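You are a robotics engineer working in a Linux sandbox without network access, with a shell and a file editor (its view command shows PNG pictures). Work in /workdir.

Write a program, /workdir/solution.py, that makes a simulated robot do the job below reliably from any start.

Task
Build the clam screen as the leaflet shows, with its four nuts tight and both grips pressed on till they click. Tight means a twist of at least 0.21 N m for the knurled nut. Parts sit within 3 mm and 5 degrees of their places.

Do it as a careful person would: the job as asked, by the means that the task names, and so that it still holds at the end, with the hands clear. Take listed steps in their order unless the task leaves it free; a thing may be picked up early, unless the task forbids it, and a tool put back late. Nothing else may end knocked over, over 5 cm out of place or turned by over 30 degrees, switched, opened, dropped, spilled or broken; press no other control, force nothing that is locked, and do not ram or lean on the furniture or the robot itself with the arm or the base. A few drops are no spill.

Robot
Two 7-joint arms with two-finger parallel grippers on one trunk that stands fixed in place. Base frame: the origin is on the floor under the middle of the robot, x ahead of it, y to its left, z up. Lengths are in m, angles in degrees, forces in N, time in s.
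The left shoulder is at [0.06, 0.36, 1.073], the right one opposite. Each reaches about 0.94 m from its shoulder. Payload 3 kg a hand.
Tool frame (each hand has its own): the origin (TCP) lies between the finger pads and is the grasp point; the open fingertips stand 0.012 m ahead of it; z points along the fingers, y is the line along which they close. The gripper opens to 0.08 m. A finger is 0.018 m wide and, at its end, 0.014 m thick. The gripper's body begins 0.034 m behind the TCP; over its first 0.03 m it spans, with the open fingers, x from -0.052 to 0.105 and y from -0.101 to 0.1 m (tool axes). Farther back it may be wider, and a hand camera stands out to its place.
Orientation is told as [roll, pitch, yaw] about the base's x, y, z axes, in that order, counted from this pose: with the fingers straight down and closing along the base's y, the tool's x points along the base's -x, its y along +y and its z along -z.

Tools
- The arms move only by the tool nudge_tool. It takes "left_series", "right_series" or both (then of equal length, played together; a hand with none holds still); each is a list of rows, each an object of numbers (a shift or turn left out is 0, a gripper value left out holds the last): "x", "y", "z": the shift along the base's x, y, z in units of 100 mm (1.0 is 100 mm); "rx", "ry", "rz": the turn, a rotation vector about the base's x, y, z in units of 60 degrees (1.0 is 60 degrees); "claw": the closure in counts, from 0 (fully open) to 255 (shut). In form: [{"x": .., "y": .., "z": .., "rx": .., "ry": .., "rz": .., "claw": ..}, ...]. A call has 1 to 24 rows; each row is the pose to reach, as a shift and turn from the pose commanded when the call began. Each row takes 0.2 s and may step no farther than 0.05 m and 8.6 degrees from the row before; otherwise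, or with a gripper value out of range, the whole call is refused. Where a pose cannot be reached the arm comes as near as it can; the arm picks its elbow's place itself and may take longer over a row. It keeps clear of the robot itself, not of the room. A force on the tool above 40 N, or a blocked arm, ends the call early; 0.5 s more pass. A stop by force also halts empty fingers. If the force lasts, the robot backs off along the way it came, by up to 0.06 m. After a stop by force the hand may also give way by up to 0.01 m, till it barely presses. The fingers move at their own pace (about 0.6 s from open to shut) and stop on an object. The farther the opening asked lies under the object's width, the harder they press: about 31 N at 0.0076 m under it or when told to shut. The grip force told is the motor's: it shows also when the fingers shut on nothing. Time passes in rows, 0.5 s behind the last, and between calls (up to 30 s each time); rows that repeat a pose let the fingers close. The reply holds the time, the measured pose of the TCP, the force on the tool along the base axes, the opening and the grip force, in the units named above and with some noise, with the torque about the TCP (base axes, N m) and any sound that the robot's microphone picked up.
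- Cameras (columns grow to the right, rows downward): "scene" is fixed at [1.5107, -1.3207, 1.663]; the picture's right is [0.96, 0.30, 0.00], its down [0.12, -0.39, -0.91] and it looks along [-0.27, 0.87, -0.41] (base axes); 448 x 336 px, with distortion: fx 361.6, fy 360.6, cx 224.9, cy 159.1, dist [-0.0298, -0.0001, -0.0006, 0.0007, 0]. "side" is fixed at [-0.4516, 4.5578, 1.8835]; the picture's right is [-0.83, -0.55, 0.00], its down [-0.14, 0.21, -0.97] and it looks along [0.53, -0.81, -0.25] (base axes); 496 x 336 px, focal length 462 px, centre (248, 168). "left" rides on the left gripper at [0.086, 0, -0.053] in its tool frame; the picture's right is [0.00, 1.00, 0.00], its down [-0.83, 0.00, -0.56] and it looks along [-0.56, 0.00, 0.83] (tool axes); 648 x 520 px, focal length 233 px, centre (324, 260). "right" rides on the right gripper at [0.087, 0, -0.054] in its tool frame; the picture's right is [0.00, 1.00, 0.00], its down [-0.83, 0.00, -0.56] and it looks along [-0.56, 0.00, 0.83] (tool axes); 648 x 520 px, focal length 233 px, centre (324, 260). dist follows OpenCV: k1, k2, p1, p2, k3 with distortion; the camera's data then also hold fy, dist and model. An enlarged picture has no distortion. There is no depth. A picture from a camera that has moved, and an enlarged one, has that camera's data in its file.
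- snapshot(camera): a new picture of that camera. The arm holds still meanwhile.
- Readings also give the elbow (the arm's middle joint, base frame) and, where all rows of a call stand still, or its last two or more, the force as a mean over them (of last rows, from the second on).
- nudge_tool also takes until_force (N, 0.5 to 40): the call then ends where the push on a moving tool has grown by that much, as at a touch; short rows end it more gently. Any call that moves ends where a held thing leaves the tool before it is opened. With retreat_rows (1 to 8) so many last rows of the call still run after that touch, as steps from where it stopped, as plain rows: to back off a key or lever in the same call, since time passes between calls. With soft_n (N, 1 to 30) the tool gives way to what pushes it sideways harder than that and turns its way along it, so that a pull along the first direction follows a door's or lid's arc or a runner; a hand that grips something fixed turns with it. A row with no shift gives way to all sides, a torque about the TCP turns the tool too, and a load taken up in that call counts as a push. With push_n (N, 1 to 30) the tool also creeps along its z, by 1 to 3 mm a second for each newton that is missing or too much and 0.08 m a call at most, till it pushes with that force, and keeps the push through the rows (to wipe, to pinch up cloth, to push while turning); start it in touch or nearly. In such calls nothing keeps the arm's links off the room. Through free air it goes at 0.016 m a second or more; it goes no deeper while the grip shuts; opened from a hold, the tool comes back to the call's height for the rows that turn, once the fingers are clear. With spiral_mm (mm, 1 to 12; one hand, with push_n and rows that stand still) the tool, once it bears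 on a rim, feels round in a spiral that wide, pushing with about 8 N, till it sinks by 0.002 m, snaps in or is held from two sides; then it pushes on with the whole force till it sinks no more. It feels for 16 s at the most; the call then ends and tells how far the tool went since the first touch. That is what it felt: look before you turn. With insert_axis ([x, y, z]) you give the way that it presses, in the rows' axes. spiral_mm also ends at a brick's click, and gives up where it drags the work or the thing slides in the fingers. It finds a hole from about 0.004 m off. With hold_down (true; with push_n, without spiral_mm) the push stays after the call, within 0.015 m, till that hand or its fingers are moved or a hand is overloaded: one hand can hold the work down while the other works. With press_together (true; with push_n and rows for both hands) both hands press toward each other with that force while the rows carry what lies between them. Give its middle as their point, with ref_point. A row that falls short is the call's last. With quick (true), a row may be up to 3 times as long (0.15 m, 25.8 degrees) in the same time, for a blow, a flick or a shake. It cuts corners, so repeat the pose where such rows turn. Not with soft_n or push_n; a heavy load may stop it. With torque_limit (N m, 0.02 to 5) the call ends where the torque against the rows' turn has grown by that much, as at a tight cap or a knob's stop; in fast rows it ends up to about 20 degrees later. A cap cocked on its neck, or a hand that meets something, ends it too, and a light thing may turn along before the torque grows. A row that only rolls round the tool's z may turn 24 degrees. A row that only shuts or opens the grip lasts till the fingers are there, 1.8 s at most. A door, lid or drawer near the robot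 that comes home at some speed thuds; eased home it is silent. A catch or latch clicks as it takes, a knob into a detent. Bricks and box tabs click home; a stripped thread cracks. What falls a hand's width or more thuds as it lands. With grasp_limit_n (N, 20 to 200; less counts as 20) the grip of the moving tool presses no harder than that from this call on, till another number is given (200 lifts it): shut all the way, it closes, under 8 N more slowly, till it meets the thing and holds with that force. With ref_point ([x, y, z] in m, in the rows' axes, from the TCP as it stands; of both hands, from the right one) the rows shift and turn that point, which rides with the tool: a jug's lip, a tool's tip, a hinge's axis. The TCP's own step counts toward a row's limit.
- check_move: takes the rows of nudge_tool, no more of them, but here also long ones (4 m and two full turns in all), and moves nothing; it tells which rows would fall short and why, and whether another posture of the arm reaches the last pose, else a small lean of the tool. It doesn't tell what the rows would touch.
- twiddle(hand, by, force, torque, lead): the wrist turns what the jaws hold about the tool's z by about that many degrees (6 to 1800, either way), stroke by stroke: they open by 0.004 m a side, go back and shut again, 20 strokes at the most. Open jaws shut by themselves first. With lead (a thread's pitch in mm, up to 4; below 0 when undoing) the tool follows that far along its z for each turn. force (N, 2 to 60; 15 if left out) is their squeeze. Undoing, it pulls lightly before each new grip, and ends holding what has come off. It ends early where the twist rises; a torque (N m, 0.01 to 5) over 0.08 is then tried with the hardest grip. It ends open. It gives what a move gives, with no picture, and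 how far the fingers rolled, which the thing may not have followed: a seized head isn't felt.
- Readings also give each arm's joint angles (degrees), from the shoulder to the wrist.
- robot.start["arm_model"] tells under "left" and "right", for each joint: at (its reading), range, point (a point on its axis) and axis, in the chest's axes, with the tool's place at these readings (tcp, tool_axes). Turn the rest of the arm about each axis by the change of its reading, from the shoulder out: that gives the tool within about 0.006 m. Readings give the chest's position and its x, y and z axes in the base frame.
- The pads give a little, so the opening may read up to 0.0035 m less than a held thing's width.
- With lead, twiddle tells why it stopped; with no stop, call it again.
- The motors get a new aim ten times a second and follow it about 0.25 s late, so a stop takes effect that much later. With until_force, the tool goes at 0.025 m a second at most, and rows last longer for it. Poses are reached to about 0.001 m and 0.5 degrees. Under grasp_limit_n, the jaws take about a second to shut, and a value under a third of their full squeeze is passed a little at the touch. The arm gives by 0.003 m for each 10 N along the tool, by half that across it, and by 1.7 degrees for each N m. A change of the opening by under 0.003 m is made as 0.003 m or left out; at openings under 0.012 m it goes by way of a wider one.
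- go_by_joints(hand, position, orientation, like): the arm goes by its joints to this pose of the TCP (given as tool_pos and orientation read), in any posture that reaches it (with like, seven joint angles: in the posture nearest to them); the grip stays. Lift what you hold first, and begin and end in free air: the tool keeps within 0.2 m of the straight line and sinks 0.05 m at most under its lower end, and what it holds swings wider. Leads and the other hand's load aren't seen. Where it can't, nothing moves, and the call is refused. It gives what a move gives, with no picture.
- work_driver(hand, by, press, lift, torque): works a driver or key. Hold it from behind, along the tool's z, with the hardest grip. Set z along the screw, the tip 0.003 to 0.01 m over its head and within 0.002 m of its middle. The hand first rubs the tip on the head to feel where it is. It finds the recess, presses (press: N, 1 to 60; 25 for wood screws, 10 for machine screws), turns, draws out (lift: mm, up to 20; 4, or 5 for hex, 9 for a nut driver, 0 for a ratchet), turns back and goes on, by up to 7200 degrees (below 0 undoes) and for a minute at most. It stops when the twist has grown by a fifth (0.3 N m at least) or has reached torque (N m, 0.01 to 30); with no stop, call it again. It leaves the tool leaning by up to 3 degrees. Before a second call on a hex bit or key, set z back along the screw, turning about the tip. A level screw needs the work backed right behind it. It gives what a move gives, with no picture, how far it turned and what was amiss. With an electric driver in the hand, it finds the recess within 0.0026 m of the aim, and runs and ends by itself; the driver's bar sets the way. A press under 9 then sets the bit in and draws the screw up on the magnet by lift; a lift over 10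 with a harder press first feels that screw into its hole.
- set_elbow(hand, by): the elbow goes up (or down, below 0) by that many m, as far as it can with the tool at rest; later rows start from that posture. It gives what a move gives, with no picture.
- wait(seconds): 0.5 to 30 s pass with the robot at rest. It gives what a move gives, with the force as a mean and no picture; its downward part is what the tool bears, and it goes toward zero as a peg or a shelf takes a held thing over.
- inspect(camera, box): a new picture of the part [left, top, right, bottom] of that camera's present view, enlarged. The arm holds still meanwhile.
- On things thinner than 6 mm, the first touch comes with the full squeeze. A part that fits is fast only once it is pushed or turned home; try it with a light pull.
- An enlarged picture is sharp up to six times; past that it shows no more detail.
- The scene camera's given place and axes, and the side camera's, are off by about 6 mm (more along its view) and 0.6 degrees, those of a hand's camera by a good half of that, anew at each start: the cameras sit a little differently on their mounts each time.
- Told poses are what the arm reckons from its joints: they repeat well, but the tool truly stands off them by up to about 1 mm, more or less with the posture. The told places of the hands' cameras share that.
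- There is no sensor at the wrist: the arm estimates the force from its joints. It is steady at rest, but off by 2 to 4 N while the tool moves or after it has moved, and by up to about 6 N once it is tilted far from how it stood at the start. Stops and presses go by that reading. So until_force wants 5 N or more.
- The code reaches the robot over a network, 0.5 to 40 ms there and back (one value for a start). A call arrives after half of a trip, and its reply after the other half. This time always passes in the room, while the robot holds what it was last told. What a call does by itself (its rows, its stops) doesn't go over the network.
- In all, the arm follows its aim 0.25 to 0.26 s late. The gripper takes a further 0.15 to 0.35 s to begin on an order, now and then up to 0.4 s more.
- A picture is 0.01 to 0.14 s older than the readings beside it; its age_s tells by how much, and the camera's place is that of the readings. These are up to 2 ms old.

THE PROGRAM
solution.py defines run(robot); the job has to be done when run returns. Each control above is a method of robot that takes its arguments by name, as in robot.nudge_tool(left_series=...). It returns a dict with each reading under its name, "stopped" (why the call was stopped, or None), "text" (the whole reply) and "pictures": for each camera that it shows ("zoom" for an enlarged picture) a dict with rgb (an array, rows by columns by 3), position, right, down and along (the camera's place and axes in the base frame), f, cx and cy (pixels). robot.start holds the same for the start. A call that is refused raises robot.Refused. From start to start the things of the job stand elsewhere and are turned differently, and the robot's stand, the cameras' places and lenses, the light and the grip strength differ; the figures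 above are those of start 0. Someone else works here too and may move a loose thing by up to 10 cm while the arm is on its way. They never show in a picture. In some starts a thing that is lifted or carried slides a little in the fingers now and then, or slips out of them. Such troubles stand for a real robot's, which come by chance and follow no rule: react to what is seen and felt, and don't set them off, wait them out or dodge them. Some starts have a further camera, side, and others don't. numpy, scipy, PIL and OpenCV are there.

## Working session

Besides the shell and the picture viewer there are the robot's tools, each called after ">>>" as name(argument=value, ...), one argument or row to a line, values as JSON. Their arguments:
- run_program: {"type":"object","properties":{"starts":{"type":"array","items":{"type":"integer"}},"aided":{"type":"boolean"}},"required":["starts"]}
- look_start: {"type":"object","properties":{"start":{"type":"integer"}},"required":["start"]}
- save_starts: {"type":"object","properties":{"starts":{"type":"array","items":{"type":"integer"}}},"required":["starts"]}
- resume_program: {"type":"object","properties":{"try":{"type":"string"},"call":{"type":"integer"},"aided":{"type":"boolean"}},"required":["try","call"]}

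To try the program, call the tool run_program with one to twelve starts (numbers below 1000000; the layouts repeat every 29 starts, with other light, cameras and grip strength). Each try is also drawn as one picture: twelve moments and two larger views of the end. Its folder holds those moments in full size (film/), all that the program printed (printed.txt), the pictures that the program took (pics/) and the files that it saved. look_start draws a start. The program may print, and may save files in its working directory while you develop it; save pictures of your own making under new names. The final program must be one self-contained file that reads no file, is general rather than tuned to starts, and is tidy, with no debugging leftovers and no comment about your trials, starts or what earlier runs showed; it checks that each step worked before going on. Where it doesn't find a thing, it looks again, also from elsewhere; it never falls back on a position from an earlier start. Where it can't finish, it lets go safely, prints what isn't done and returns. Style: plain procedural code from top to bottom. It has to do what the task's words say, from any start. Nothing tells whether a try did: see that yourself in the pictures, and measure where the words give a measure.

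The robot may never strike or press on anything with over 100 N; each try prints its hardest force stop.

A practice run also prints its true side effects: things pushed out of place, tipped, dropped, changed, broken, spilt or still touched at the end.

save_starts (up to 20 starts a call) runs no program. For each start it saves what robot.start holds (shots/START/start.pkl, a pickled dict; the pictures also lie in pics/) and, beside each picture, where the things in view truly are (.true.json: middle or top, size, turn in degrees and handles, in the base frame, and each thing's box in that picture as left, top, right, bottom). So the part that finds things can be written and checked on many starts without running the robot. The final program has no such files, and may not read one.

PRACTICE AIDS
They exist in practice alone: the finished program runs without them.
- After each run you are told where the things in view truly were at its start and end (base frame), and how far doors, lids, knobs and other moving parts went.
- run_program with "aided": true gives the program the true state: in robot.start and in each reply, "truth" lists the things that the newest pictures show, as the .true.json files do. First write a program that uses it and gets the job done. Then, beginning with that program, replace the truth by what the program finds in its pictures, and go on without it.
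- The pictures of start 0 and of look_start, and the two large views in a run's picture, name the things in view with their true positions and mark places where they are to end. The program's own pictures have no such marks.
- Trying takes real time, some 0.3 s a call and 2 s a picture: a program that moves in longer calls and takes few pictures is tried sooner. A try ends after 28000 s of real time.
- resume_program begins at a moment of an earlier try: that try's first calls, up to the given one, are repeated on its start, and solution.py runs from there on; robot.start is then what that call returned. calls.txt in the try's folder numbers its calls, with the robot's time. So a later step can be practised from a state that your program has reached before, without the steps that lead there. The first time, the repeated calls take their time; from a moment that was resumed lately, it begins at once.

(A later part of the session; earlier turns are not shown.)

>>> run_program(
  starts=[660,661,662,663,664,665,666,667,668,669,670,671],
  aided=true,
)

```text
start 660: the program ran to its end; ended at 1704 s after 659 calls; force stops 0; side effects: none; picture: runs/047_start660/film.png
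truly, at the start (base frame, m): screen frame middle [0.795, -0.079, 0.749], turned -99.0 degrees; notched strip middle [0.73, 0.129, 0.74], turned 0.0 degrees; clamp strip middle [0.781, 0.187, 0.733], turned 175.0 degrees; notched strip middle [0.732, 0.342, 0.728], turned 176.0 degrees; clamp strip middle [0.789, 0.26, 0.733], turned -3.0 degrees; screen bar middle [0.619, -0.45, 0.738], turned 2.0 degrees; screen bar middle [0.662, -0.448, 0.738], turned 2.0 degrees; screen bar middle [0.705, -0.446, 0.738], turned 2.0 degrees; screen bar middle [0.748, -0.444, 0.738], turned 2.0 degrees; screen bar middle [0.791, -0.443, 0.738], turned 2.0 degrees; screen bar middle [0.834, -0.441, 0.738], turned 2.0 degrees; screen bar middle [0.878, -0.439, 0.738], turned -178.0 degrees; hand grip middle [0.621, 0.01, 0.732], turned -140.0 degrees; hand grip middle [0.688, -0.278, 0.732], turned 150.0 degrees; knurled nut middle [0.622, -0.052, 0.729], turned -117.0 degrees; knurled nut middle [0.586, -0.278, 0.729], turned -137.0 degrees
truly, at the end (base frame, m): screen frame middle [0.631, -0.061, 0.749], turned -89.0 degrees; notched strip middle [0.545, -0.063, 0.748], turned 91.0 degrees; clamp strip middle [0.716, -0.059, 0.76], turned 91.0 degrees; notched strip middle [0.716, -0.059, 0.748], turned 91.0 degrees; clamp strip middle [0.546, -0.063, 0.76], turned -89.0 degrees; screen bar middle [0.631, -0.094, 0.752], turned -89.0 degrees; screen bar middle [0.632, -0.16, 0.752], turned -89.0 degrees; screen bar middle [0.632, -0.127, 0.752], turned 91.0 degrees; screen bar middle [0.631, -0.061, 0.752], turned 91.0 degrees; screen bar middle [0.63, -0.028, 0.752], turned -89.0 degrees; screen bar middle [0.629, 0.005, 0.752], turned 91.0 degrees; screen bar middle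 [0.628, 0.038, 0.752], turned -89.0 degrees; hand grip middle [0.628, 0.077, 0.77], turned 108.0 degrees; hand grip middle [0.634, -0.199, 0.77], turned -85.0 degrees; knurled nut middle [0.713, 0.076, 0.774], turned 110.0 degrees; knurled nut middle [0.719, -0.194, 0.774], turned 10.0 degrees
The screen is built.

start 661: the program ran to its end; ended at 1685 s after 654 calls; force stops 0; side effects: none; picture: runs/047_start661/film.png
truly, at the start (base frame, m): screen frame middle [0.806, -0.03, 0.749], turned -101.0 degrees; notched strip middle [0.746, 0.217, 0.74], turned -16.0 degrees; clamp strip middle [0.761, 0.269, 0.736], turned -16.0 degrees; notched strip middle [0.775, 0.321, 0.74], turned -16.0 degrees; clamp strip middle [0.748, 0.434, 0.727], turned 146.0 degrees; screen bar middle [0.631, -0.364, 0.738], turned -1.0 degrees; screen bar middle [0.674, -0.364, 0.738], turned -1.0 degrees; screen bar middle [0.717, -0.365, 0.738], turned -1.0 degrees; screen bar middle [0.76, -0.366, 0.738], turned -1.0 degrees; screen bar middle [0.803, -0.366, 0.738], turned -1.0 degrees; screen bar middle [0.846, -0.367, 0.738], turned -1.0 degrees; screen bar middle [0.89, -0.368, 0.738], turned 179.0 degrees; hand grip middle [0.629, 0.133, 0.732], turned -5.0 degrees; hand grip middle [0.603, 0.103, 0.732], turned 3.0 degrees; knurled nut middle [0.616, 0.047, 0.729], turned 22.0 degrees; knurled nut middle [0.613, -0.091, 0.729], turned 176.0 degrees
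truly, at the end (base frame, m): screen frame middle [0.651, 0.02, 0.749], turned -99.0 degrees; notched strip middle [0.735, 0.008, 0.748], turned -99.0 degrees; clamp strip middle [0.567, 0.033, 0.76], turned -99.0 degrees; notched strip middle [0.567, 0.034, 0.748], turned -99.0 degrees; clamp strip middle [0.736, 0.007, 0.76], turned 81.0 degrees; screen bar middle [0.646, -0.012, 0.752], turned -99.0 degrees; screen bar middle [0.636, -0.077, 0.752], turned -99.0 degrees; screen bar middle [0.641, -0.044, 0.752], turned -99.0 degrees; screen bar middle [0.651, 0.021, 0.752], turned 81.0 degrees; screen bar middle [0.656, 0.053, 0.752], turned -99.0 degrees; screen bar middle [0.662, 0.086, 0.752], turned 81.0 degrees; screen bar middle [0.666, 0.118, 0.752], turned 81.0 degrees; hand grip middle [0.672, 0.157, 0.77], turned 91.0 degrees; hand grip middle [0.631, -0.116, 0.77], turned -87.0 degrees; knurled nut middle [0.756, 0.141, 0.774], turned 25.0 degrees; knurled nut middle [0.588, 0.166, 0.774], turned 20.0 degrees
The screen is built.

start 662: the program ran to its end; ended at 1023 s after 538 calls; force stops 0; side effects: none; picture: runs/047_start662/film.png
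truly, at the start (base frame, m): screen frame middle [0.779, -0.139, 0.749], turned -88.0 degrees; notched strip middle [0.771, 0.11, 0.74], turned 4.0 degrees; clamp strip middle [0.768, 0.164, 0.736], turned 4.0 degrees; notched strip middle [0.764, 0.218, 0.74], turned 4.0 degrees; clamp strip middle [0.779, 0.342, 0.732], turned 150.0 degrees; screen bar middle [0.614, -0.412, 0.738], turned 1.0 degrees; screen bar middle [0.657, -0.412, 0.738], turned 1.0 degrees; screen bar middle [0.7, -0.411, 0.738], turned 1.0 degrees; screen bar middle [0.743, -0.41, 0.738], turned 1.0 degrees; screen bar middle [0.786, -0.409, 0.738], turned 1.0 degrees; screen bar middle [0.829, -0.409, 0.738], turned 1.0 degrees; screen bar middle [0.873, -0.408, 0.738], turned -179.0 degrees; hand grip middle [0.557, -0.179, 0.732], turned -20.0 degrees; hand grip middle [0.599, -0.036, 0.732], turned 176.0 degrees; knurled nut middle [0.636, -0.108, 0.729], turned 41.0 degrees; knurled nut middle [0.56, 0.118, 0.729], turned -140.0 degrees
truly, at the end (base frame, m): screen frame middle [0.651, -0.09, 0.749], turned -78.0 degrees; notched strip middle [0.567, -0.109, 0.748], turned 102.0 degrees; clamp strip middle [0.769, 0.157, 0.743], turned 2.0 degrees; notched strip middle [0.734, -0.073, 0.748], turned -78.0 degrees; clamp strip middle [0.734, -0.073, 0.76], turned 102.0 degrees; screen bar middle [0.663, -0.156, 0.752], turned 102.0 degrees; screen bar middle [0.671, -0.188, 0.752], turned -78.0 degrees; screen bar middle [0.657, -0.124, 0.752], turned -78.0 degrees; screen bar middle [0.651, -0.091, 0.752], turned 102.0 degrees; screen bar middle [0.643, -0.059, 0.752], turned -78.0 degrees; screen bar middle [0.636, -0.027, 0.752], turned 102.0 degrees; screen bar middle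 [0.63, 0.006, 0.752], turned 102.0 degrees; hand grip middle [0.713, -0.576, 0.732], turned -99.0 degrees; hand grip middle [0.776, 0.434, 0.732], turned -56.0 degrees; knurled nut middle [0.636, -0.556, 0.729], turned -24.0 degrees; knurled nut middle [0.56, 0.118, 0.729], turned -140.0 degrees
Not in place or not fast: clamp strip, nut, nut, nut, nut, g

start 663: the program ran to its end; ended at 1916 s after 728 calls; force stops 0; side effects: none; picture: runs/047_start663/film.png
truly, at the start (base frame, m): screen frame middle [0.809, -0.054, 0.749], turned -75.0 degrees; notched strip middle [0.778, 0.192, 0.738], turned 3.0 degrees; clamp strip middle [0.806, 0.411, 0.724], turned 174.0 degrees; notched strip middle [0.688, 0.271, 0.74], turned -179.0 degrees; clamp strip middle [0.714, 0.32, 0.736], turned -4.0 degrees; screen bar middle [0.577, -0.417, 0.738], turned 6.0 degrees; screen bar middle [0.62, -0.413, 0.738], turned 6.0 degrees; screen bar middle [0.663, -0.408, 0.738], turned 6.0 degrees; screen bar middle [0.705, -0.404, 0.738], turned 6.0 degrees; screen bar middle [0.748, -0.4, 0.738], turned 6.0 degrees; screen bar middle [0.791, -0.395, 0.738], turned 6.0 degrees; screen bar middle [0.835, -0.39, 0.738], turned -174.0 degrees; hand grip middle [0.583, -0.212, 0.732], turned -163.0 degrees; hand grip middle [0.622, -0.021, 0.732], turned -129.0 degrees; knurled nut middle [0.63, 0.045, 0.729], turned -100.0 degrees; knurled nut middle [0.552, -0.08, 0.729], turned -140.0 degrees
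truly, at the end (base frame, m): screen frame middle [0.651, -0.051, 0.749], turned -80.0 degrees; notched strip middle [0.567, -0.066, 0.748], turned 100.0 degrees; clamp strip middle [0.567, -0.065, 0.76], turned 100.0 degrees; notched strip middle [0.735, -0.036, 0.748], turned 100.0 degrees; clamp strip middle [0.735, -0.036, 0.76], turned -80.0 degrees; screen bar middle [0.651, -0.051, 0.752], turned 100.0 degrees; screen bar middle [0.669, -0.148, 0.752], turned -80.0 degrees; screen bar middle [0.663, -0.116, 0.752], turned 100.0 degrees; screen bar middle [0.657, -0.083, 0.752], turned -80.0 degrees; screen bar middle [0.645, -0.018, 0.752], turned 100.0 degrees; screen bar middle [0.639, 0.014, 0.752], turned -80.0 degrees; screen bar middle [0.633, 0.047, 0.752], turned 100.0 degrees; hand grip middle [0.823, -0.413, 0.732], turned -31.0 degrees; hand grip middle [0.626, 0.085, 0.77], turned 107.0 degrees; knurled nut middle [0.71, 0.097, 0.774], turned -65.0 degrees; knurled nut middle [0.543, 0.067, 0.774], turned 86.0 degrees
Not in place or not fast: grip.

start 664: the program ran to its end; ended at 1719 s after 673 calls; force stops 0; side effects: none; picture: runs/047_start664/film.png
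truly, at the start (base frame, m): screen frame middle [0.787, -0.111, 0.749], turned -83.0 degrees; notched strip middle [0.746, 0.174, 0.74], turned -18.0 degrees; clamp strip middle [0.763, 0.225, 0.736], turned -18.0 degrees; notched strip middle [0.779, 0.277, 0.74], turned -18.0 degrees; clamp strip middle [0.796, 0.328, 0.736], turned -18.0 degrees; screen bar middle [0.626, -0.426, 0.738], turned -8.0 degrees; screen bar middle [0.668, -0.432, 0.738], turned -8.0 degrees; screen bar middle [0.711, -0.437, 0.738], turned -8.0 degrees; screen bar middle [0.754, -0.443, 0.738], turned -8.0 degrees; screen bar middle [0.796, -0.449, 0.738], turned -8.0 degrees; screen bar middle [0.839, -0.454, 0.738], turned -8.0 degrees; screen bar middle [0.883, -0.46, 0.738], turned 172.0 degrees; hand grip middle [0.628, -0.033, 0.732], turned 105.0 degrees; hand grip middle [0.607, -0.172, 0.732], turned 179.0 degrees; knurled nut middle [0.621, -0.107, 0.729], turned -51.0 degrees; knurled nut middle [0.569, 0.139, 0.729], turned 3.0 degrees
truly, at the end (base frame, m): screen frame middle [0.642, -0.05, 0.749], turned -86.0 degrees; notched strip middle [0.727, -0.044, 0.748], turned -86.0 degrees; clamp strip middle [0.727, -0.045, 0.76], turned -86.0 degrees; notched strip middle [0.556, -0.056, 0.748], turned -86.0 degrees; clamp strip middle [0.557, -0.057, 0.76], turned -86.0 degrees; screen bar middle [0.644, -0.083, 0.752], turned -86.0 degrees; screen bar middle [0.65, -0.148, 0.752], turned -86.0 degrees; screen bar middle [0.647, -0.115, 0.752], turned -86.0 degrees; screen bar middle [0.642, -0.05, 0.752], turned 94.0 degrees; screen bar middle [0.639, -0.017, 0.752], turned -86.0 degrees; screen bar middle [0.638, 0.016, 0.752], turned 94.0 degrees; screen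 bar middle [0.636, 0.049, 0.752], turned -86.0 degrees; hand grip middle [0.632, 0.087, 0.77], turned 87.0 degrees; hand grip middle [0.652, -0.188, 0.77], turned -75.0 degrees; knurled nut middle [0.567, -0.191, 0.774], turned 129.0 degrees; knurled nut middle [0.547, 0.078, 0.774], turned 0.0 degrees
The screen is built.

start 665: the program ran to its end; ended at 1800 s after 696 calls; force stops 0; side effects: none; picture: runs/047_start665/film.png
truly, at the start (base frame, m): screen frame middle [0.805, -0.067, 0.749], turned 84.0 degrees; notched strip middle [0.774, 0.156, 0.74], turned 10.0 degrees; clamp strip middle [0.764, 0.21, 0.736], turned 10.0 degrees; notched strip middle [0.796, 0.263, 0.736], turned -168.0 degrees; clamp strip middle [0.718, 0.379, 0.731], turned -24.0 degrees; screen bar middle [0.663, -0.444, 0.738], turned -2.0 degrees; screen bar middle [0.706, -0.445, 0.738], turned -2.0 degrees; screen bar middle [0.749, -0.446, 0.738], turned -2.0 degrees; screen bar middle [0.792, -0.448, 0.738], turned -2.0 degrees; screen bar middle [0.835, -0.449, 0.738], turned -2.0 degrees; screen bar middle [0.878, -0.45, 0.738], turned -2.0 degrees; screen bar middle [0.922, -0.452, 0.738], turned 178.0 degrees; hand grip middle [0.571, 0.001, 0.732], turned 44.0 degrees; hand grip middle [0.64, -0.053, 0.732], turned -24.0 degrees; knurled nut middle [0.619, -0.188, 0.729], turned 62.0 degrees; knurled nut middle [0.635, -0.11, 0.729], turned -90.0 degrees
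truly, at the end (base frame, m): screen frame middle [0.628, -0.06, 0.749], turned 93.0 degrees; notched strip middle [0.543, -0.065, 0.748], turned -87.0 degrees; clamp strip middle [0.543, -0.065, 0.76], turned -87.0 degrees; notched strip middle [0.713, -0.056, 0.748], turned -87.0 degrees; clamp strip middle [0.713, -0.055, 0.76], turned -87.0 degrees; screen bar middle [0.631, -0.094, 0.752], turned -87.0 degrees; screen bar middle [0.633, -0.159, 0.752], turned -87.0 degrees; screen bar middle [0.632, -0.126, 0.752], turned -87.0 degrees; screen bar middle [0.629, -0.061, 0.752], turned -87.0 degrees; screen bar middle [0.627, -0.028, 0.752], turned -87.0 degrees; screen bar middle [0.625, 0.005, 0.752], turned 93.0 degrees; screen bar middle [0.623, 0.039, 0.752], turned -87.0 degrees; hand grip middle [0.621, 0.078, 0.77], turned 81.0 degrees; hand grip middle [0.636, -0.198, 0.77], turned -97.0 degrees; knurled nut middle [0.72, -0.191, 0.774], turned -179.0 degrees; knurled nut middle [0.536, 0.07, 0.774], turned 83.0 degrees
The screen is built.

start 666: the program ran to its end; ended at 1797 s after 698 calls; force stops 0; side effects: none; picture: runs/047_start666/film.png
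truly, at the start (base frame, m): screen frame middle [0.764, -0.074, 0.749], turned -86.0 degrees; notched strip middle [0.864, 0.129, 0.731], turned -177.0 degrees; clamp strip middle [0.795, 0.219, 0.736], turned 2.0 degrees; notched strip middle [0.793, 0.273, 0.74], turned 2.0 degrees; clamp strip middle [0.778, 0.389, 0.731], turned -148.0 degrees; screen bar middle [0.621, -0.367, 0.738], turned -4.0 degrees; screen bar middle [0.664, -0.37, 0.738], turned -4.0 degrees; screen bar middle [0.707, -0.374, 0.738], turned -4.0 degrees; screen bar middle [0.75, -0.377, 0.738], turned -4.0 degrees; screen bar middle [0.793, -0.38, 0.738], turned -4.0 degrees; screen bar middle [0.836, -0.384, 0.738], turned -4.0 degrees; screen bar middle [0.88, -0.387, 0.738], turned 176.0 degrees; hand grip middle [0.583, -0.063, 0.732], turned -52.0 degrees; hand grip middle [0.585, -0.203, 0.732], turned 89.0 degrees; knurled nut middle [0.537, -0.313, 0.729], turned 62.0 degrees; knurled nut middle [0.608, 0.014, 0.729], turned 146.0 degrees
truly, at the end (base frame, m): screen frame middle [0.628, -0.061, 0.749], turned -88.0 degrees; notched strip middle [0.713, -0.058, 0.748], turned 92.0 degrees; clamp strip middle [0.542, -0.064, 0.76], turned -88.0 degrees; notched strip middle [0.542, -0.065, 0.748], turned -88.0 degrees; clamp strip middle [0.713, -0.058, 0.76], turned -88.0 degrees; screen bar middle [0.628, -0.095, 0.752], turned 92.0 degrees; screen bar middle [0.633, -0.16, 0.752], turned -88.0 degrees; screen bar middle [0.63, -0.127, 0.752], turned -88.0 degrees; screen bar middle [0.628, -0.061, 0.752], turned -88.0 degrees; screen bar middle [0.627, -0.029, 0.752], turned -88.0 degrees; screen bar middle [0.625, 0.004, 0.752], turned -88.0 degrees; screen bar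 middle [0.624, 0.037, 0.752], turned 92.0 degrees; hand grip middle [0.623, 0.077, 0.77], turned 103.0 degrees; hand grip middle [0.632, -0.199, 0.77], turned -85.0 degrees; knurled nut middle [0.717, -0.193, 0.774], turned -104.0 degrees; knurled nut middle [0.538, 0.071, 0.774], turned -177.0 degrees
The screen is built.

start 667: the program ran to its end; ended at 1603 s after 645 calls; force stops 0; side effects: cs nut3 on the floor; picture: runs/047_start667/film.png
truly, at the start (base frame, m): screen frame middle [0.874, -0.042, 0.749], turned 100.0 degrees; notched strip middle [0.786, 0.16, 0.74], turned -1.0 degrees; clamp strip middle [0.787, 0.214, 0.736], turned -1.0 degrees; notched strip middle [0.787, 0.268, 0.74], turned -1.0 degrees; clamp strip middle [0.78, 0.438, 0.724], turned -151.0 degrees; screen bar middle [0.65, -0.438, 0.738], turned 19.0 degrees; screen bar middle [0.691, -0.424, 0.738], turned 19.0 degrees; screen bar middle [0.732, -0.411, 0.738], turned 19.0 degrees; screen bar middle [0.773, -0.397, 0.738], turned 19.0 degrees; screen bar middle [0.814, -0.383, 0.738], turned 19.0 degrees; screen bar middle [0.854, -0.37, 0.738], turned 19.0 degrees; screen bar middle [0.896, -0.356, 0.738], turned -161.0 degrees; hand grip middle [0.683, 0.015, 0.732], turned 91.0 degrees; hand grip middle [0.581, -0.054, 0.732], turned 36.0 degrees; knurled nut middle [0.593, 0.175, 0.729], turned -103.0 degrees; knurled nut middle [0.621, 0.025, 0.729], turned -101.0 degrees
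truly, at the end (base frame, m): screen frame middle [0.667, -0.021, 0.749], turned 91.0 degrees; notched strip middle [0.581, -0.023, 0.748], turned -89.0 degrees; clamp strip middle [0.751, -0.019, 0.76], turned -89.0 degrees; notched strip middle [0.752, -0.019, 0.748], turned -89.0 degrees; clamp strip middle [0.581, -0.022, 0.76], turned 91.0 degrees; screen bar middle [0.668, -0.054, 0.752], turned -89.0 degrees; screen bar middle [0.669, -0.12, 0.752], turned -89.0 degrees; screen bar middle [0.667, -0.087, 0.752], turned 91.0 degrees; screen bar middle [0.666, -0.021, 0.752], turned 91.0 degrees; screen bar middle [0.665, 0.012, 0.752], turned 91.0 degrees; screen bar middle [0.664, 0.045, 0.752], turned 91.0 degrees; screen bar middle [0.664, 0.078, 0.752], turned -89.0 degrees; hand grip middle [0.678, 0.473, 0.732], turned 90.0 degrees; hand grip middle [0.721, -0.586, 0.732], turned 45.0 degrees; knurled nut middle [0.749, 0.116, 0.774], turned 73.0 degrees; knurled nut middle [0.579, 0.113, 0.774], turned 29.0 degrees
Not in place or not fast: nut, grip, grip.

start 668: the program ran to its end; ended at 1724 s after 672 calls; force stops 0; side effects: none; picture: runs/047_start668/film.png
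truly, at the start (base frame, m): screen frame middle [0.854, -0.04, 0.749], turned -83.0 degrees; notched strip middle [0.806, 0.174, 0.74], turned -1.0 degrees; clamp strip middle [0.807, 0.228, 0.736], turned -1.0 degrees; notched strip middle [0.808, 0.282, 0.74], turned -1.0 degrees; clamp strip middle [0.835, 0.38, 0.732], turned -20.0 degrees; screen bar middle [0.632, -0.387, 0.738], turned 3.0 degrees; screen bar middle [0.675, -0.385, 0.738], turned 3.0 degrees; screen bar middle [0.718, -0.382, 0.738], turned 3.0 degrees; screen bar middle [0.761, -0.38, 0.738], turned 3.0 degrees; screen bar middle [0.804, -0.377, 0.738], turned 3.0 degrees; screen bar middle [0.847, -0.375, 0.738], turned 3.0 degrees; screen bar middle [0.891, -0.372, 0.738], turned -177.0 degrees; hand grip middle [0.607, 0.135, 0.732], turned -70.0 degrees; hand grip middle [0.686, -0.181, 0.732], turned 87.0 degrees; knurled nut middle [0.696, -0.053, 0.729], turned -97.0 degrees; knurled nut middle [0.623, -0.204, 0.729], turned -129.0 degrees
truly, at the end (base frame, m): screen frame middle [0.67, -0.01, 0.749], turned -91.0 degrees; notched strip middle [0.585, -0.007, 0.748], turned 89.0 degrees; clamp strip middle [0.585, -0.008, 0.76], turned 89.0 degrees; notched strip middle [0.755, -0.01, 0.748], turned -91.0 degrees; clamp strip middle [0.755, -0.011, 0.76], turned -91.0 degrees; screen bar middle [0.668, -0.041, 0.752], turned -91.0 degrees; screen bar middle [0.668, -0.107, 0.752], turned -91.0 degrees; screen bar middle [0.669, -0.074, 0.752], turned -91.0 degrees; screen bar middle [0.67, -0.008, 0.752], turned -91.0 degrees; screen bar middle [0.67, 0.025, 0.752], turned -91.0 degrees; screen bar middle [0.671, 0.057, 0.752], turned 89.0 degrees; screen bar middle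 [0.672, 0.091, 0.752], turned -91.0 degrees; hand grip middle [0.672, 0.128, 0.77], turned 77.0 degrees; hand grip middle [0.668, -0.148, 0.77], turned -81.0 degrees; knurled nut middle [0.583, -0.143, 0.774], turned -34.0 degrees; knurled nut middle [0.753, -0.146, 0.774], turned 98.0 degrees
The screen is built.

start 669: the program ran to its end; ended at 1734 s after 665 calls; force stops 0; side effects: none; picture: runs/047_start669/film.png
truly, at the start (base frame, m): screen frame middle [0.776, 0.0, 0.749], turned 92.0 degrees; notched strip middle [0.743, 0.445, 0.728], turned 2.0 degrees; clamp strip middle [0.747, 0.266, 0.736], turned 9.0 degrees; notched strip middle [0.739, 0.32, 0.74], turned 9.0 degrees; clamp strip middle [0.731, 0.373, 0.736], turned 9.0 degrees; screen bar middle [0.651, -0.288, 0.738], turned -6.0 degrees; screen bar middle [0.693, -0.292, 0.738], turned -6.0 degrees; screen bar middle [0.736, -0.296, 0.738], turned -6.0 degrees; screen bar middle [0.779, -0.3, 0.738], turned -6.0 degrees; screen bar middle [0.822, -0.304, 0.738], turned -6.0 degrees; screen bar middle [0.865, -0.308, 0.738], turned -6.0 degrees; screen bar middle [0.909, -0.313, 0.738], turned 174.0 degrees; hand grip middle [0.604, 0.03, 0.732], turned 154.0 degrees; hand grip middle [0.591, -0.104, 0.732], turned 93.0 degrees; knurled nut middle [0.639, -0.034, 0.729], turned 101.0 degrees; knurled nut middle [0.642, -0.102, 0.729], turned 76.0 degrees
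truly, at the end (base frame, m): screen frame middle [0.66, 0.0, 0.749], turned 92.0 degrees; notched strip middle [0.575, -0.003, 0.748], turned -88.0 degrees; clamp strip middle [0.575, -0.003, 0.76], turned -88.0 degrees; notched strip middle [0.745, 0.003, 0.748], turned -88.0 degrees; clamp strip middle [0.745, 0.003, 0.76], turned -88.0 degrees; screen bar middle [0.661, -0.033, 0.752], turned -88.0 degrees; screen bar middle [0.664, -0.099, 0.752], turned -88.0 degrees; screen bar middle [0.663, -0.066, 0.752], turned -88.0 degrees; screen bar middle [0.661, 0.0, 0.752], turned -88.0 degrees; screen bar middle [0.66, 0.033, 0.752], turned -88.0 degrees; screen bar middle [0.659, 0.066, 0.752], turned 92.0 degrees; screen bar middle [0.658, 0.099, 0.752], turned 92.0 degrees; hand grip middle [0.655, 0.138, 0.77], turned 81.0 degrees; hand grip middle [0.665, -0.138, 0.77], turned -90.0 degrees; knurled nut middle [0.75, -0.132, 0.774], turned 171.0 degrees; knurled nut middle [0.57, 0.132, 0.774], turned -25.0 degrees
The screen is built.

start 670: the program ran to its end; ended at 1644 s after 658 calls; force stops 0; side effects: cs nut0 on the floor; picture: runs/047_start670/film.png
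truly, at the start (base frame, m): screen frame middle [0.816, -0.131, 0.749], turned -93.0 degrees; notched strip middle [0.799, 0.095, 0.74], turned 2.0 degrees; clamp strip middle [0.798, 0.149, 0.736], turned 2.0 degrees; notched strip middle [0.796, 0.203, 0.74], turned 2.0 degrees; clamp strip middle [0.794, 0.257, 0.736], turned 2.0 degrees; screen bar middle [0.628, -0.472, 0.738], turned 13.0 degrees; screen bar middle [0.67, -0.462, 0.738], turned 13.0 degrees; screen bar middle [0.712, -0.452, 0.738], turned 13.0 degrees; screen bar middle [0.754, -0.442, 0.738], turned 13.0 degrees; screen bar middle [0.796, -0.433, 0.738], turned 13.0 degrees; screen bar middle [0.838, -0.423, 0.738], turned 13.0 degrees; screen bar middle [0.881, -0.413, 0.738], turned -167.0 degrees; hand grip middle [0.608, 0.044, 0.732], turned -111.0 degrees; hand grip middle [0.641, -0.086, 0.732], turned 18.0 degrees; knurled nut middle [0.663, 0.034, 0.729], turned -132.0 degrees; knurled nut middle [0.605, 0.164, 0.729], turned -98.0 degrees
truly, at the end (base frame, m): screen frame middle [0.671, -0.101, 0.749], turned -90.0 degrees; notched strip middle [0.586, -0.101, 0.748], turned -90.0 degrees; clamp strip middle [0.585, -0.1, 0.76], turned -90.0 degrees; notched strip middle [0.757, -0.101, 0.748], turned -90.0 degrees; clamp strip middle [0.756, -0.101, 0.76], turned -90.0 degrees; screen bar middle [0.671, -0.134, 0.752], turned -90.0 degrees; screen bar middle [0.672, -0.2, 0.752], turned -90.0 degrees; screen bar middle [0.672, -0.167, 0.752], turned -90.0 degrees; screen bar middle [0.671, -0.101, 0.752], turned 90.0 degrees; screen bar middle [0.671, -0.068, 0.752], turned 90.0 degrees; screen bar middle [0.673, -0.035, 0.752], turned -90.0 degrees; screen bar middle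 [0.671, -0.002, 0.752], turned -90.0 degrees; hand grip middle [0.734, 0.329, 0.732], turned -83.0 degrees; hand grip middle [0.729, -0.612, 0.732], turned 59.0 degrees; knurled nut middle [0.756, 0.034, 0.774], turned 117.0 degrees; knurled nut middle [0.755, -0.236, 0.774], turned 97.0 degrees
Not in place or not fast: nut, grip, grip.

start 671: the program ran to its end; ended at 1785 s after 690 calls; force stops 0; side effects: none; picture: runs/047_start671/film.png
truly, at the start (base frame, m): screen frame middle [0.805, -0.177, 0.749], turned 10.0 degrees; notched strip middle [0.835, 0.139, 0.74], turned -4.0 degrees; clamp strip middle [0.838, 0.192, 0.736], turned -4.0 degrees; notched strip middle [0.842, 0.246, 0.74], turned -4.0 degrees; clamp strip middle [0.808, 0.36, 0.732], turned -159.0 degrees; screen bar middle [0.677, -0.418, 0.738], turned -6.0 degrees; screen bar middle [0.719, -0.423, 0.738], turned -6.0 degrees; screen bar middle [0.762, -0.428, 0.738], turned -6.0 degrees; screen bar middle [0.805, -0.433, 0.738], turned -6.0 degrees; screen bar middle [0.848, -0.438, 0.738], turned -6.0 degrees; screen bar middle [0.89, -0.442, 0.738], turned -6.0 degrees; screen bar middle [0.934, -0.447, 0.738], turned 174.0 degrees; hand grip middle [0.596, -0.15, 0.732], turned 62.0 degrees; hand grip middle [0.623, 0.049, 0.732], turned -19.0 degrees; knurled nut middle [0.596, -0.283, 0.729], turned 119.0 degrees; knurled nut middle [0.65, 0.108, 0.729], turned 12.0 degrees
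truly, at the end (base frame, m): screen frame middle [0.676, -0.04, 0.749], turned 90.0 degrees; notched strip middle [0.591, -0.041, 0.748], turned 90.0 degrees; clamp strip middle [0.762, -0.041, 0.76], turned -90.0 degrees; notched strip middle [0.762, -0.041, 0.748], turned -90.0 degrees; clamp strip middle [0.591, -0.04, 0.76], turned -90.0 degrees; screen bar middle [0.676, -0.073, 0.752], turned -90.0 degrees; screen bar middle [0.677, -0.14, 0.752], turned -90.0 degrees; screen bar middle [0.676, -0.106, 0.752], turned -90.0 degrees; screen bar middle [0.677, -0.04, 0.752], turned -90.0 degrees; screen bar middle [0.677, -0.007, 0.752], turned -90.0 degrees; screen bar middle [0.677, 0.026, 0.752], turned -90.0 degrees; screen bar middle [0.677, 0.059, 0.752], turned 90.0 degrees; hand grip middle [0.676, -0.178, 0.77], turned -101.0 degrees; hand grip middle [0.676, 0.098, 0.77], turned 89.0 degrees; knurled nut middle [0.761, -0.176, 0.774], turned -28.0 degrees; knurled nut middle [0.761, 0.094, 0.774], turned -8.0 degrees
The screen is built.
```

```bash
cd /workdir && ls && cat ls.sh sg.sh sl.sh && ./ls.sh 047
```

```text
__pycache__
base.py
cal0.py
dev.py
dn.py
dr.py
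ds.py
e1.py
e10.py
e11.py
e2.py
e3.py
e4.py
e5.py
e6.py
e7.py
e8.py
e9.py
ed.py
fin.sh
final_v8.py
kin.py
lg.py
ls.sh
mk.sh
mont.py
nl.py
off.py
p1.py
p2.py
p3.py
p4.py
p5.py
p6.py
p7.py
pics
pv.py
quiet.py
runs
sg.sh
shots
sl.sh
solution.py
src
src_v1
src_v2
src_v3
src_v4
src_v4pre
src_v5
src_v6
src_v7
src_v8
src_v9
st.py
start0
t1.py
t10.py
t11.py
t12.py
t13.py
t14.py
t15.py
t16.py
t17.py
t18.py
t19.py
t2.py
t20.py
t21.py
t22.py
t23.py
t24.py
t25.py
t26.py
t27.py
t28.py
t29.py
t3.py
t30.py
t31.py
t32.py
t33.py
t34.py
t35.py
t4.py
t40.py
t41.py
t42.py
t43.py
t44.py
t45.py
t46.py
t47.py
t48.py
t49.py
t5.py
t50.py
t51.py
t52.py
t53.py
t54.py
t55.py
t56.py
t57.py
t58.py
t59.py
t6.py
t60.py
t7.py
t8.py
t9.py
tb.py
truths.py
tv.py
tw.py
v
#!/bin/bash
python3 lg.py $1 2500 | sed 's/|[LR]ba@[0-9]* *//g; s/|sh@[0-9]* //g; s/!heard: snap!/S/g; s/|[LR]nu@[0-9]* [3-7]\.[0-9] tw tw tw T /N/g; s/|[LR]gr@[0-9]* [0-9.]* t-*[0-9.]* S p-*[0-9.]* /G/g; s/|[LR][br][le]@[0-9]*  /s/g; s/! [0-9]* ([a-z]* hand): the held thing left t[a-z]*! <<stopped in row [0-9]* ([a-z]* hand): the held[a-z ]*/<<DROP/g' | cut -c1-${2:-700}
#!/bin/bash
# sg.sh run from to [width]: log lines between two view counts
awk -v a=$2 -v b=$3 '{n=substr($1,2)+0; if($1~/^\[/ && n>=a && n<=b && $4!="CHECKPOINT") print}' /workdir/runs/$1/log.txt | sed 's/ s\]/]/; s/head pan.*//; s/  */ /g' | cut -c1-${4:-230}
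#!/bin/bash
./sg.sh $1 0 999 ${2:-150} | grep -v " lie \| stock \|seated\|CHECK\|RESTORED\| shift \| set \| settle\| draw \[" | cut -d' ' -f1,4- | sed 's/ y-*[0-9.]* t-*[0-9.]*//g; s/ miss 0.00//g; s/ off \[[^]]*\]//; s/ T \[[^]]*\]//; s/ hold.*//; s/lodged/L/g; s/\(0\.[0-9][0-9][0-9]\)[0-9]/\1/g'
660 |DRAG ssss|Lnu@94 13.1 5.4 tw tw tw T NNNGGEND 1704s
661 |DRAG ssssNNN|Rnu@111 5.8 tw tw T GGEND 1685s
662 |DRAG sss|Lre@91 <<DROP@94 c355>> |Lre@101 <<the fingers do not hold the clamp strip chec@104 c385>> |Lre@114 <<the fingers do not hold the clamp strip chec@117 c428>> |Lre@124 <<a clamp strip is not where it was seen take @127 c463>> |Lre@137 <<the fingers do not hold the clamp strip chec@140 c502>> |Lre@147 <<a clamp strip is not where it was seen take @150 c536>> END 1023s
663 |DRAG ssss|Lnu@100 5.7 tw tw tw tw T NNNG|Rgr@126 !heard: thud! ! 13 (right hand): the held thing left ! <<stopped in row 13 (right hand): the held thi@128 c663>> <<the hands cannot get at a grip fill < work_o@132 c675>> <<the hands cannot get at a grip fill < work_o@136 c687>> <<the hands cannot get at a grip fill < work_o@140 c699>> <<the hands cannot get at a grip fill < work_o@144 c713>> <<the hands cannot get at a grip fill < work_o@148 c725>> END 1916s
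664 |DRAG ssssNNNNGGEND 1720s
665 |DRAG ssdrawn  ssNNNNG|Rgr@129 24.9 10.5 t-0.0 S p-1.4 END 1800s
666 |DRAG |UP@32 ssssNNNNGGEND 1797s
667 |DRAG s|Lbl@37 <<DROP@40 c146>> ss|Lre@95 16.2  NNN|Rnu@120 <<DROP@122 c581>> !heard: thud, thud, thud, thud! <<a nut is not in sight fill < work_on < build@126 c592>> <<a nut is not in sight fill < work_on < build@130 c604>> <<a nut is not in sight fill < work_on < build@134 c617>> <<a nut is not in sight fill < work_on < build@138 c630>> <<a nut is not in sight fill < work_on < build@142 c642>> END 1603s
668 |DRAG ssssNNNNGGEND 1724s
669 |DRAG ssssNNNNGGEND 1734s
670 <<DROP@25 c86>> |DRAG ssssNN|Lnu@114 <<DROP@116 c523>> !heard: thud, thud! N<<a nut is not in sight fill < work_on < build@125 c593>> <<a nut is not in sight fill < work_on < build@129 c604>> <<a nut is not in sight fill < work_on < build@133 c617>> <<a nut is not in sight fill < work_on < build@137 c630>> <<a nut is not in sight fill < work_on < build@141 c642>> <<a nut is not in sight fill < work_on < build@145 c655>> END 1644s
671 |DRAG |DRAG ssdrawn  ssNNNNGGEND 1785s
```

```bash
cd /workdir && cat src/00_head.py src/10_arm.py src/20_see.py
```

```text
"""Builds the clam screen: notched strips, bars, clamp strips, nuts and grips, in that order."""
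import contextlib
import math

import cv2
import numpy as np
from scipy import ndimage
from scipy.optimize import least_squares
from scipy.spatial.distance import cdist
from scipy.spatial.transform import Rotation

SIDE = {'left': 1, 'right': -1}
UP = np.array([0., 0., 1.])
TABLE = 0.720

# Length, width and height of the parts as they lie. A part's x runs along it, a grip's towards its bore.
# 'tipped' is a notched strip on its side, with the notches towards its y.
# A nut that has fallen on the table comes to rest in one of three ways, with its top tilted towards its x by TILT.
# One that is 'lodged' on or between other things may lie in any way, and its own axes are tilted with it.
FALLEN = ('leaning', 'on edge', 'upturned', 'lodged')
TILT = {'nut': 0, 'leaning': 41, 'on edge': 90, 'upturned': 180, 'lodged': 0}
SIZE = {'frame': (0.300, 0.194, 0.020), 'blue': (0.296, 0.022, 0.016), 'tipped': (0.296, 0.016, 0.022),
        'red': (0.296, 0.022, 0.009), 'bar': (0.192, 0.012, 0.012), 'grip': (0.060, 0.025, 0.025), 'nut': (0.028, 0.028, 0.018),
        'leaning': (0.030, 0.028, 0.022), 'on edge': (0.018, 0.028, 0.028), 'upturned': (0.028, 0.028, 0.018),
        'lodged': (0.028, 0.028, 0.018)}
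MATERIAL = {'frame': 'steel', 'blue': 'blue', 'tipped': 'blue', 'red': 'red', 'bar': 'steel', 'nut': 'brass', 'grip': 'dark'}
NAME = {'blue': 'notched strip', 'tipped': 'notched strip', 'bar': 'bar', 'red': 'clamp strip', 'grip': 'grip',
        **dict.fromkeys(TILT, 'nut')}
NEEDED = {'blue': 2, 'bar': 7, 'red': 2, 'nut': 4, 'grip': 2}
TIGHT = 0.21

# Posts of the frame, from its middle: place, radius and height of the tip.
STUDS = [(u, v, 0.003, 0.049) for v in (-0.085, 0.085) for u in (0.135, -0.135)]
PEGS = [(u, 0., 0.004, 0.032) for u in (0.138, -0.138)]

S = {}


class Trouble(Exception):
    """A step did not go as planned."""


# ---------------------------------------------------------------- geometry

def turn(vector):
    return Rotation.from_rotvec(vector).as_matrix()


def spin(yaw):
    return turn(UP * math.radians(yaw))


def heading(vector):
    return math.degrees(math.atan2(vector[1], vector[0]))


def towards(yaw):
    return spin(yaw)[:, 0]


def wrap(angle, period=360):
    return (angle + period / 2) % period - period / 2


def unit(vector):
    return vector / np.linalg.norm(vector, axis=-1, keepdims=True)


def angle_between(axes, other):
    return np.degrees(np.arccos(np.clip(((axes * other).sum((-2, -1)) - 1) / 2, -1, 1)))


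def at_height(point, z):
    return np.array([point[0], point[1], z])


def tool(side, pitch=0., roll=0.):
    """Tool axes with the camera towards the heading `side`; pitch lifts the camera, roll leans sideways."""
    return (spin(side) @ turn([math.radians(roll), 0, 0]) @ turn([0, -math.radians(pitch), 0])
            @ np.diag([1., -1., -1.]))


def bearing(hand, point):
    return heading([point[0] - 0.06, point[1] - 0.36 * SIDE[hand]])


def split(hand, point, axes):
    """Lean vector and camera heading of a pose, the heading unwrapped within the wrist's range."""
    normal = np.cross(-UP, axes[:, 2])
    size = np.linalg.norm(normal)
    lean = normal / max(size, 1e-9) * math.atan2(size, -axes[2, 2])
    middle = bearing(hand, point) + 135 * SIDE[hand]
    return lean, middle + wrap(heading((turn(-lean) @ axes)[:, 0]) - middle)


# ---------------------------------------------------------------- arm model

def forward(hand, joints):
    start = S['robot'].start
    model = start['arm_model'][hand]
    axes = np.tile(np.eye(3), (len(joints), 1, 1))
    shift = np.tile(start['chest position'], (len(joints), 1))
    lines, points = [], []
    for j in range(7):
        line, point = unit(np.array(model['axis'][j])), np.array(model['point'][j])
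        lines.append(axes @ line)
        points.append(axes @ point + shift)
        axes = axes @ turn(np.radians(joints[:, j] - model['at'][j])[:, None] * line)
        shift = points[-1] - axes @ point
    tcp = axes @ np.array(model['tcp']) + shift
    lines, points = np.stack(lines, 2), np.stack(points, 2)
    jacobian = np.concatenate([np.cross(lines, tcp[:, :, None] - points, axis=1), 0.2 * lines], 1)
    return tcp, axes @ np.array(model['tool_axes']).T, jacobian


def postures(hand, poses):
    """Joint angles for each pose, and the degrees left to the nearest limit (negative: out of reach)."""
    goal, goal_axes = np.array([p for p, _ in poses]), np.array([r for _, r in poses])
    low, high = np.array(S['robot'].start['arm_model'][hand]['range'], float).T
    low[3] = 30
    rest = np.array([[-bearing(hand, p) * SIDE[hand], 25, 0, 105, 0, 45,
                      (split(hand, p, r)[1] - bearing(hand, p)) * SIDE[hand] - 180] for p, r in poses])
    joints = rest.copy()
    for i in range(60):
        tcp, axes, jacobian = forward(hand, joints)
        twist = Rotation.from_matrix(goal_axes @ axes.transpose(0, 2, 1)).as_rotvec()
        error = np.concatenate([goal - tcp, 0.2 * twist], 1)
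        back = jacobian.transpose(0, 2, 1)
        inverse = back @ np.linalg.inv(jacobian @ back + 4e-4 * np.eye(6))
        inward = np.clip(low + 25 - joints, 0, None) - np.clip(joints - high + 25, 0, None)
        pull = np.radians((rest - joints) * [0, 0, 0.1, 0, 0.03, 0, 0] + 0.3 * inward)[:, :, None] * (i < 45)
        step = np.degrees(inverse @ (error[:, :, None] - jacobian @ pull) + pull)[:, :, 0]
        joints = np.clip(joints + step / np.maximum(1, np.abs(step).max(1, keepdims=True) / 12), low, high)
    miss = np.linalg.norm(error, axis=1)
    return joints, np.where(miss < 0.001, np.minimum(joints - low, high - joints).min(1), -1000 * miss)


# ---------------------------------------------------------------- motion

def act(name, **arguments):
    reply = getattr(S['robot'], name)(**arguments)
    if 'left_tool_pos' in reply:
        S['reading'] = reply
        S['sounds'] += ' '.join(line for line in reply['text'].splitlines() if line.startswith('heard'))
    watch(name, reply)  #D
    return reply


def reading(hand, name):
    return np.array(S['reading'][hand + '_' + name])


def pose(hand):
    axes = Rotation.from_euler('xyz', reading(hand, 'orientation'), degrees=True).as_matrix() @ tool(180)
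    return reading(hand, 'tool_pos') - UP * S['sag'][hand], axes


def claw_for(width):
    return float(np.clip(255 * (1 - width / 0.08), 0, 255))


def play(series, width=None, **options):
    """Runs each hand through its poses, one a row; returns the reply of the last call."""
    for first in range(0, max(map(len, series.values())), 20):
        rows = {}
        for hand, poses in series.items():
            origin, start = S['aim'][hand]
            steps = [[*(point - origin) * 10, *Rotation.from_matrix(axes @ start.T).as_rotvec(degrees=True) / 60]
                     + ([] if width is None else [claw_for(width)]) for point, axes in poses[first:first + 20]]
            rows[hand + '_series'] = [dict(zip(('x', 'y', 'z', 'rx', 'ry', 'rz', 'claw'), map(float, s))) for s in steps]
        reply = act('nudge_tool', **rows, **options)
        short = 'out of reach' in reply['text']
        yielded = reply['stopped'] or short or 'push_n' in options or 'soft_n' in options
        for hand, poses in series.items():
            S['aim'][hand] = pose(hand) if yielded else poses[first:first + 20][-1]
        if short:
            raise Trouble('an arm fell short')
        if reply['stopped']:
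            break
    return reply


def path(hand, start, goal, step):
    (origin, origin_axes), (point, axes) = start, goal
    lean0, side0 = split(hand, origin, origin_axes)
    lean1, side1 = split(hand, point, axes)
    angle = abs(side1 - side0) + np.degrees(np.linalg.norm(lean1 - lean0))
    count = max(1, math.ceil(max(np.linalg.norm(point - origin) / step, angle / 8.4)))
    return [(origin + (point - origin) * t, turn(lean0 + (lean1 - lean0) * t) @ tool(side0 + (side1 - side0) * t))
            for t in np.arange(1, count + 1) / count]


def advance(hand, point=None, axes=None, width=None, step=0.04, **options):
    """Straight move; returns why it stopped early, or None."""
    point = S['aim'][hand][0] if point is None else np.array(point, float)
    poses = path(hand, S['aim'][hand], (point, S['aim'][hand][1] if axes is None else axes), step)
    return play({hand: poses + poses[-1:]}, width, **options)['stopped']


def move(hand, *goal, **options):
    stopped = advance(hand, *goal, **options)
    if stopped:
        raise Trouble(stopped)


def settle(hand):
    """In free air, makes up for what pushes and stops have left between the hand and its aim."""
    goal, measured = S['aim'][hand], pose(hand)
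    if np.linalg.norm(measured[0] - goal[0]) > 0.0018 or angle_between(measured[1], goal[1]) > 0.8:
        note('settle', hand, ((measured[0] - goal[0]) * 1000).round(1), angle_between(measured[1], goal[1]))  #D
        S['aim'][hand] = measured
        move(hand, *goal)


def unwind(hand):
    """Turns the open hand about its fingers till the last joint is well inside its range."""
    point, axes = S['aim'][hand]
    joint = reading(hand, 'joint angles')[6]
    excess = (joint - np.clip(joint, -135, 45)) * SIDE[hand]
    if abs(excess) > 1:
        play({hand: [(point, axes @ spin(yaw)) for yaw in np.linspace(0, excess, 6)[1:]]})


def set_jaws(hand, width):
    """Opens or shuts the fingers, once more if a force halts them; returns the opening reached."""
    for _ in range(2):
        if not play({hand: [S['aim'][hand]] * 4}, width)['stopped']:
            break
    return float(reading(hand, 'gripper_width'))


def repose(hand, point, axes):
    """Goes to a pose in free air by the joints, into the model's own posture."""
    joints = postures(hand, [(point, axes)])[0][0]
    angles = Rotation.from_matrix(axes @ tool(180).T).as_euler('xyz', degrees=True)
    try:
        act('go_by_joints', hand=hand, position=(point + UP * S['sag'][hand]).tolist(), orientation=angles.tolist(),
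            like=joints.tolist())
    except S['robot'].Refused:
        return False
    S['aim'][hand] = pose(hand)
    return True


# ---------------------------------------------------------------- cameras

EYE = np.array([0.0865, 0, -0.0535])
CAMERA = np.array([[0, -0.8267, -0.5627], [1, 0, 0], [0, -0.5627, 0.8267]])


def mounted(view, error=None):
    """The view with its camera's pose: that of the tool, put right by the mount's shift and turn and by the arm's sag."""
    error = np.r_[S['mount'][view['hand']], S['sag'][view['hand']]] if error is None else error
    point, axes = view['told'][0] - UP * error[6], view['told'][1]
    return dict(view, tool=(point, axes), eye=point + axes @ (EYE + error[:3]), axes=axes @ CAMERA @ turn(error[3:6]), layers={})


def project(view, points):
    local = (points - view['eye']) @ view['axes']
    return local[..., :2] / np.maximum(local[..., 2:], 1e-3) * view['f'] + [view['cx'], view['cy']]


def on_plane(view, pixels, z):
    flat = (np.asarray(pixels, float) - [view['cx'], view['cy']]) / view['f']
    ray = np.concatenate([flat, np.ones_like(flat[..., :1])], -1) @ view['axes'].T
    return view['eye'] + ray * (z - view['eye'][2]) / np.minimum(ray[..., 2:], -1e-6)


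def sample(view, image, points):
    pixels = (project(view, points) - 0.5).astype(np.float32)
    return cv2.remap(image, pixels[..., 0], pixels[..., 1], cv2.INTER_LINEAR, borderMode=cv2.BORDER_REPLICATE)


def look(hand):
    picture = act('snapshot', camera=hand)['pictures'][hand]
    told = reading(hand, 'tool_pos'), pose(hand)[1]
    view = mounted(dict(picture, hand=hand, told=told, width=float(reading(hand, 'gripper_width'))))
    keep(view)  #D
    return view


def eye_pose(point, axes, distance, pixel=(324, 260)):
    """TCP pose that shows a point at the given pixel and distance."""
    ray = CAMERA @ unit(np.array([pixel[0] - 324, pixel[1] - 260, 233.]))
    return point - axes @ (EYE + ray * distance), axes


def hole_at(view, guess, span, radius=0.0037):
    """Middle of the dark hole within `span` of the guess, on the guess's level, or None."""
    ticks = np.arange(-span - 0.008, span + 0.0081, 0.00025)
    grid = guess + np.stack(np.broadcast_arrays(ticks[:, None], ticks[None], 0.), -1)
    image = view['rgb'].max(2).astype(np.float32)
    patch = sample(view, image, grid)
    reach = np.hypot(*np.mgrid[-28:29, -28:29]) * 0.00025
    core, rim = (cv2.filter2D(patch, -1, k / k.sum()) for k in
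                 (reach < radius - 0.0003, (reach > radius + 0.0007) & (reach < 0.007)))
    depth = (1 - core / np.maximum(rim, 1))[32:-32, 32:-32]
    if depth.max() < 0.3:
        return None
    middle = grid[32:-32, 32:-32].reshape(-1, 3)[depth.argmax()]
    spokes = np.array([towards(a) for a in np.arange(32) * 11.25])
    radii, each = np.arange(0.001, 0.0071, 0.0001), np.arange(32)
    terms = np.c_[spokes[:, :2], np.ones(32)]
    for _ in range(3):
        profile = sample(view, image, middle + spokes[:, None] * radii[:, None])
        level = (np.median(profile[:, -12:], axis=1) + np.percentile(profile[:, :15], 30)) / 2
        dark = profile < level[:, None]
        good = dark.any(1) & ~dark[:, -1]
        if good.sum() < 20:
            return None
        last = np.minimum(len(radii) - 1 - dark[:, ::-1].argmax(1), len(radii) - 2)
        rise = np.maximum(profile[each, last + 1] - profile[each, last], 1e-3)
        edge, weight = radii[last] + 0.0001 * (level - profile[each, last]) / rise, good * 1.
        for _ in range(4):
            circle = np.linalg.lstsq(terms * weight[:, None], edge * weight, rcond=None)[0]
            miss = edge - terms @ circle
            weight = good / np.sqrt(1 + (miss / 0.0002) ** 4)
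        middle = middle + [circle[0], circle[1], 0]
    return middle if abs(circle[2] - radius + 0.0002) < 0.0009 and np.median(np.abs(miss)) < 0.0003 else None
```

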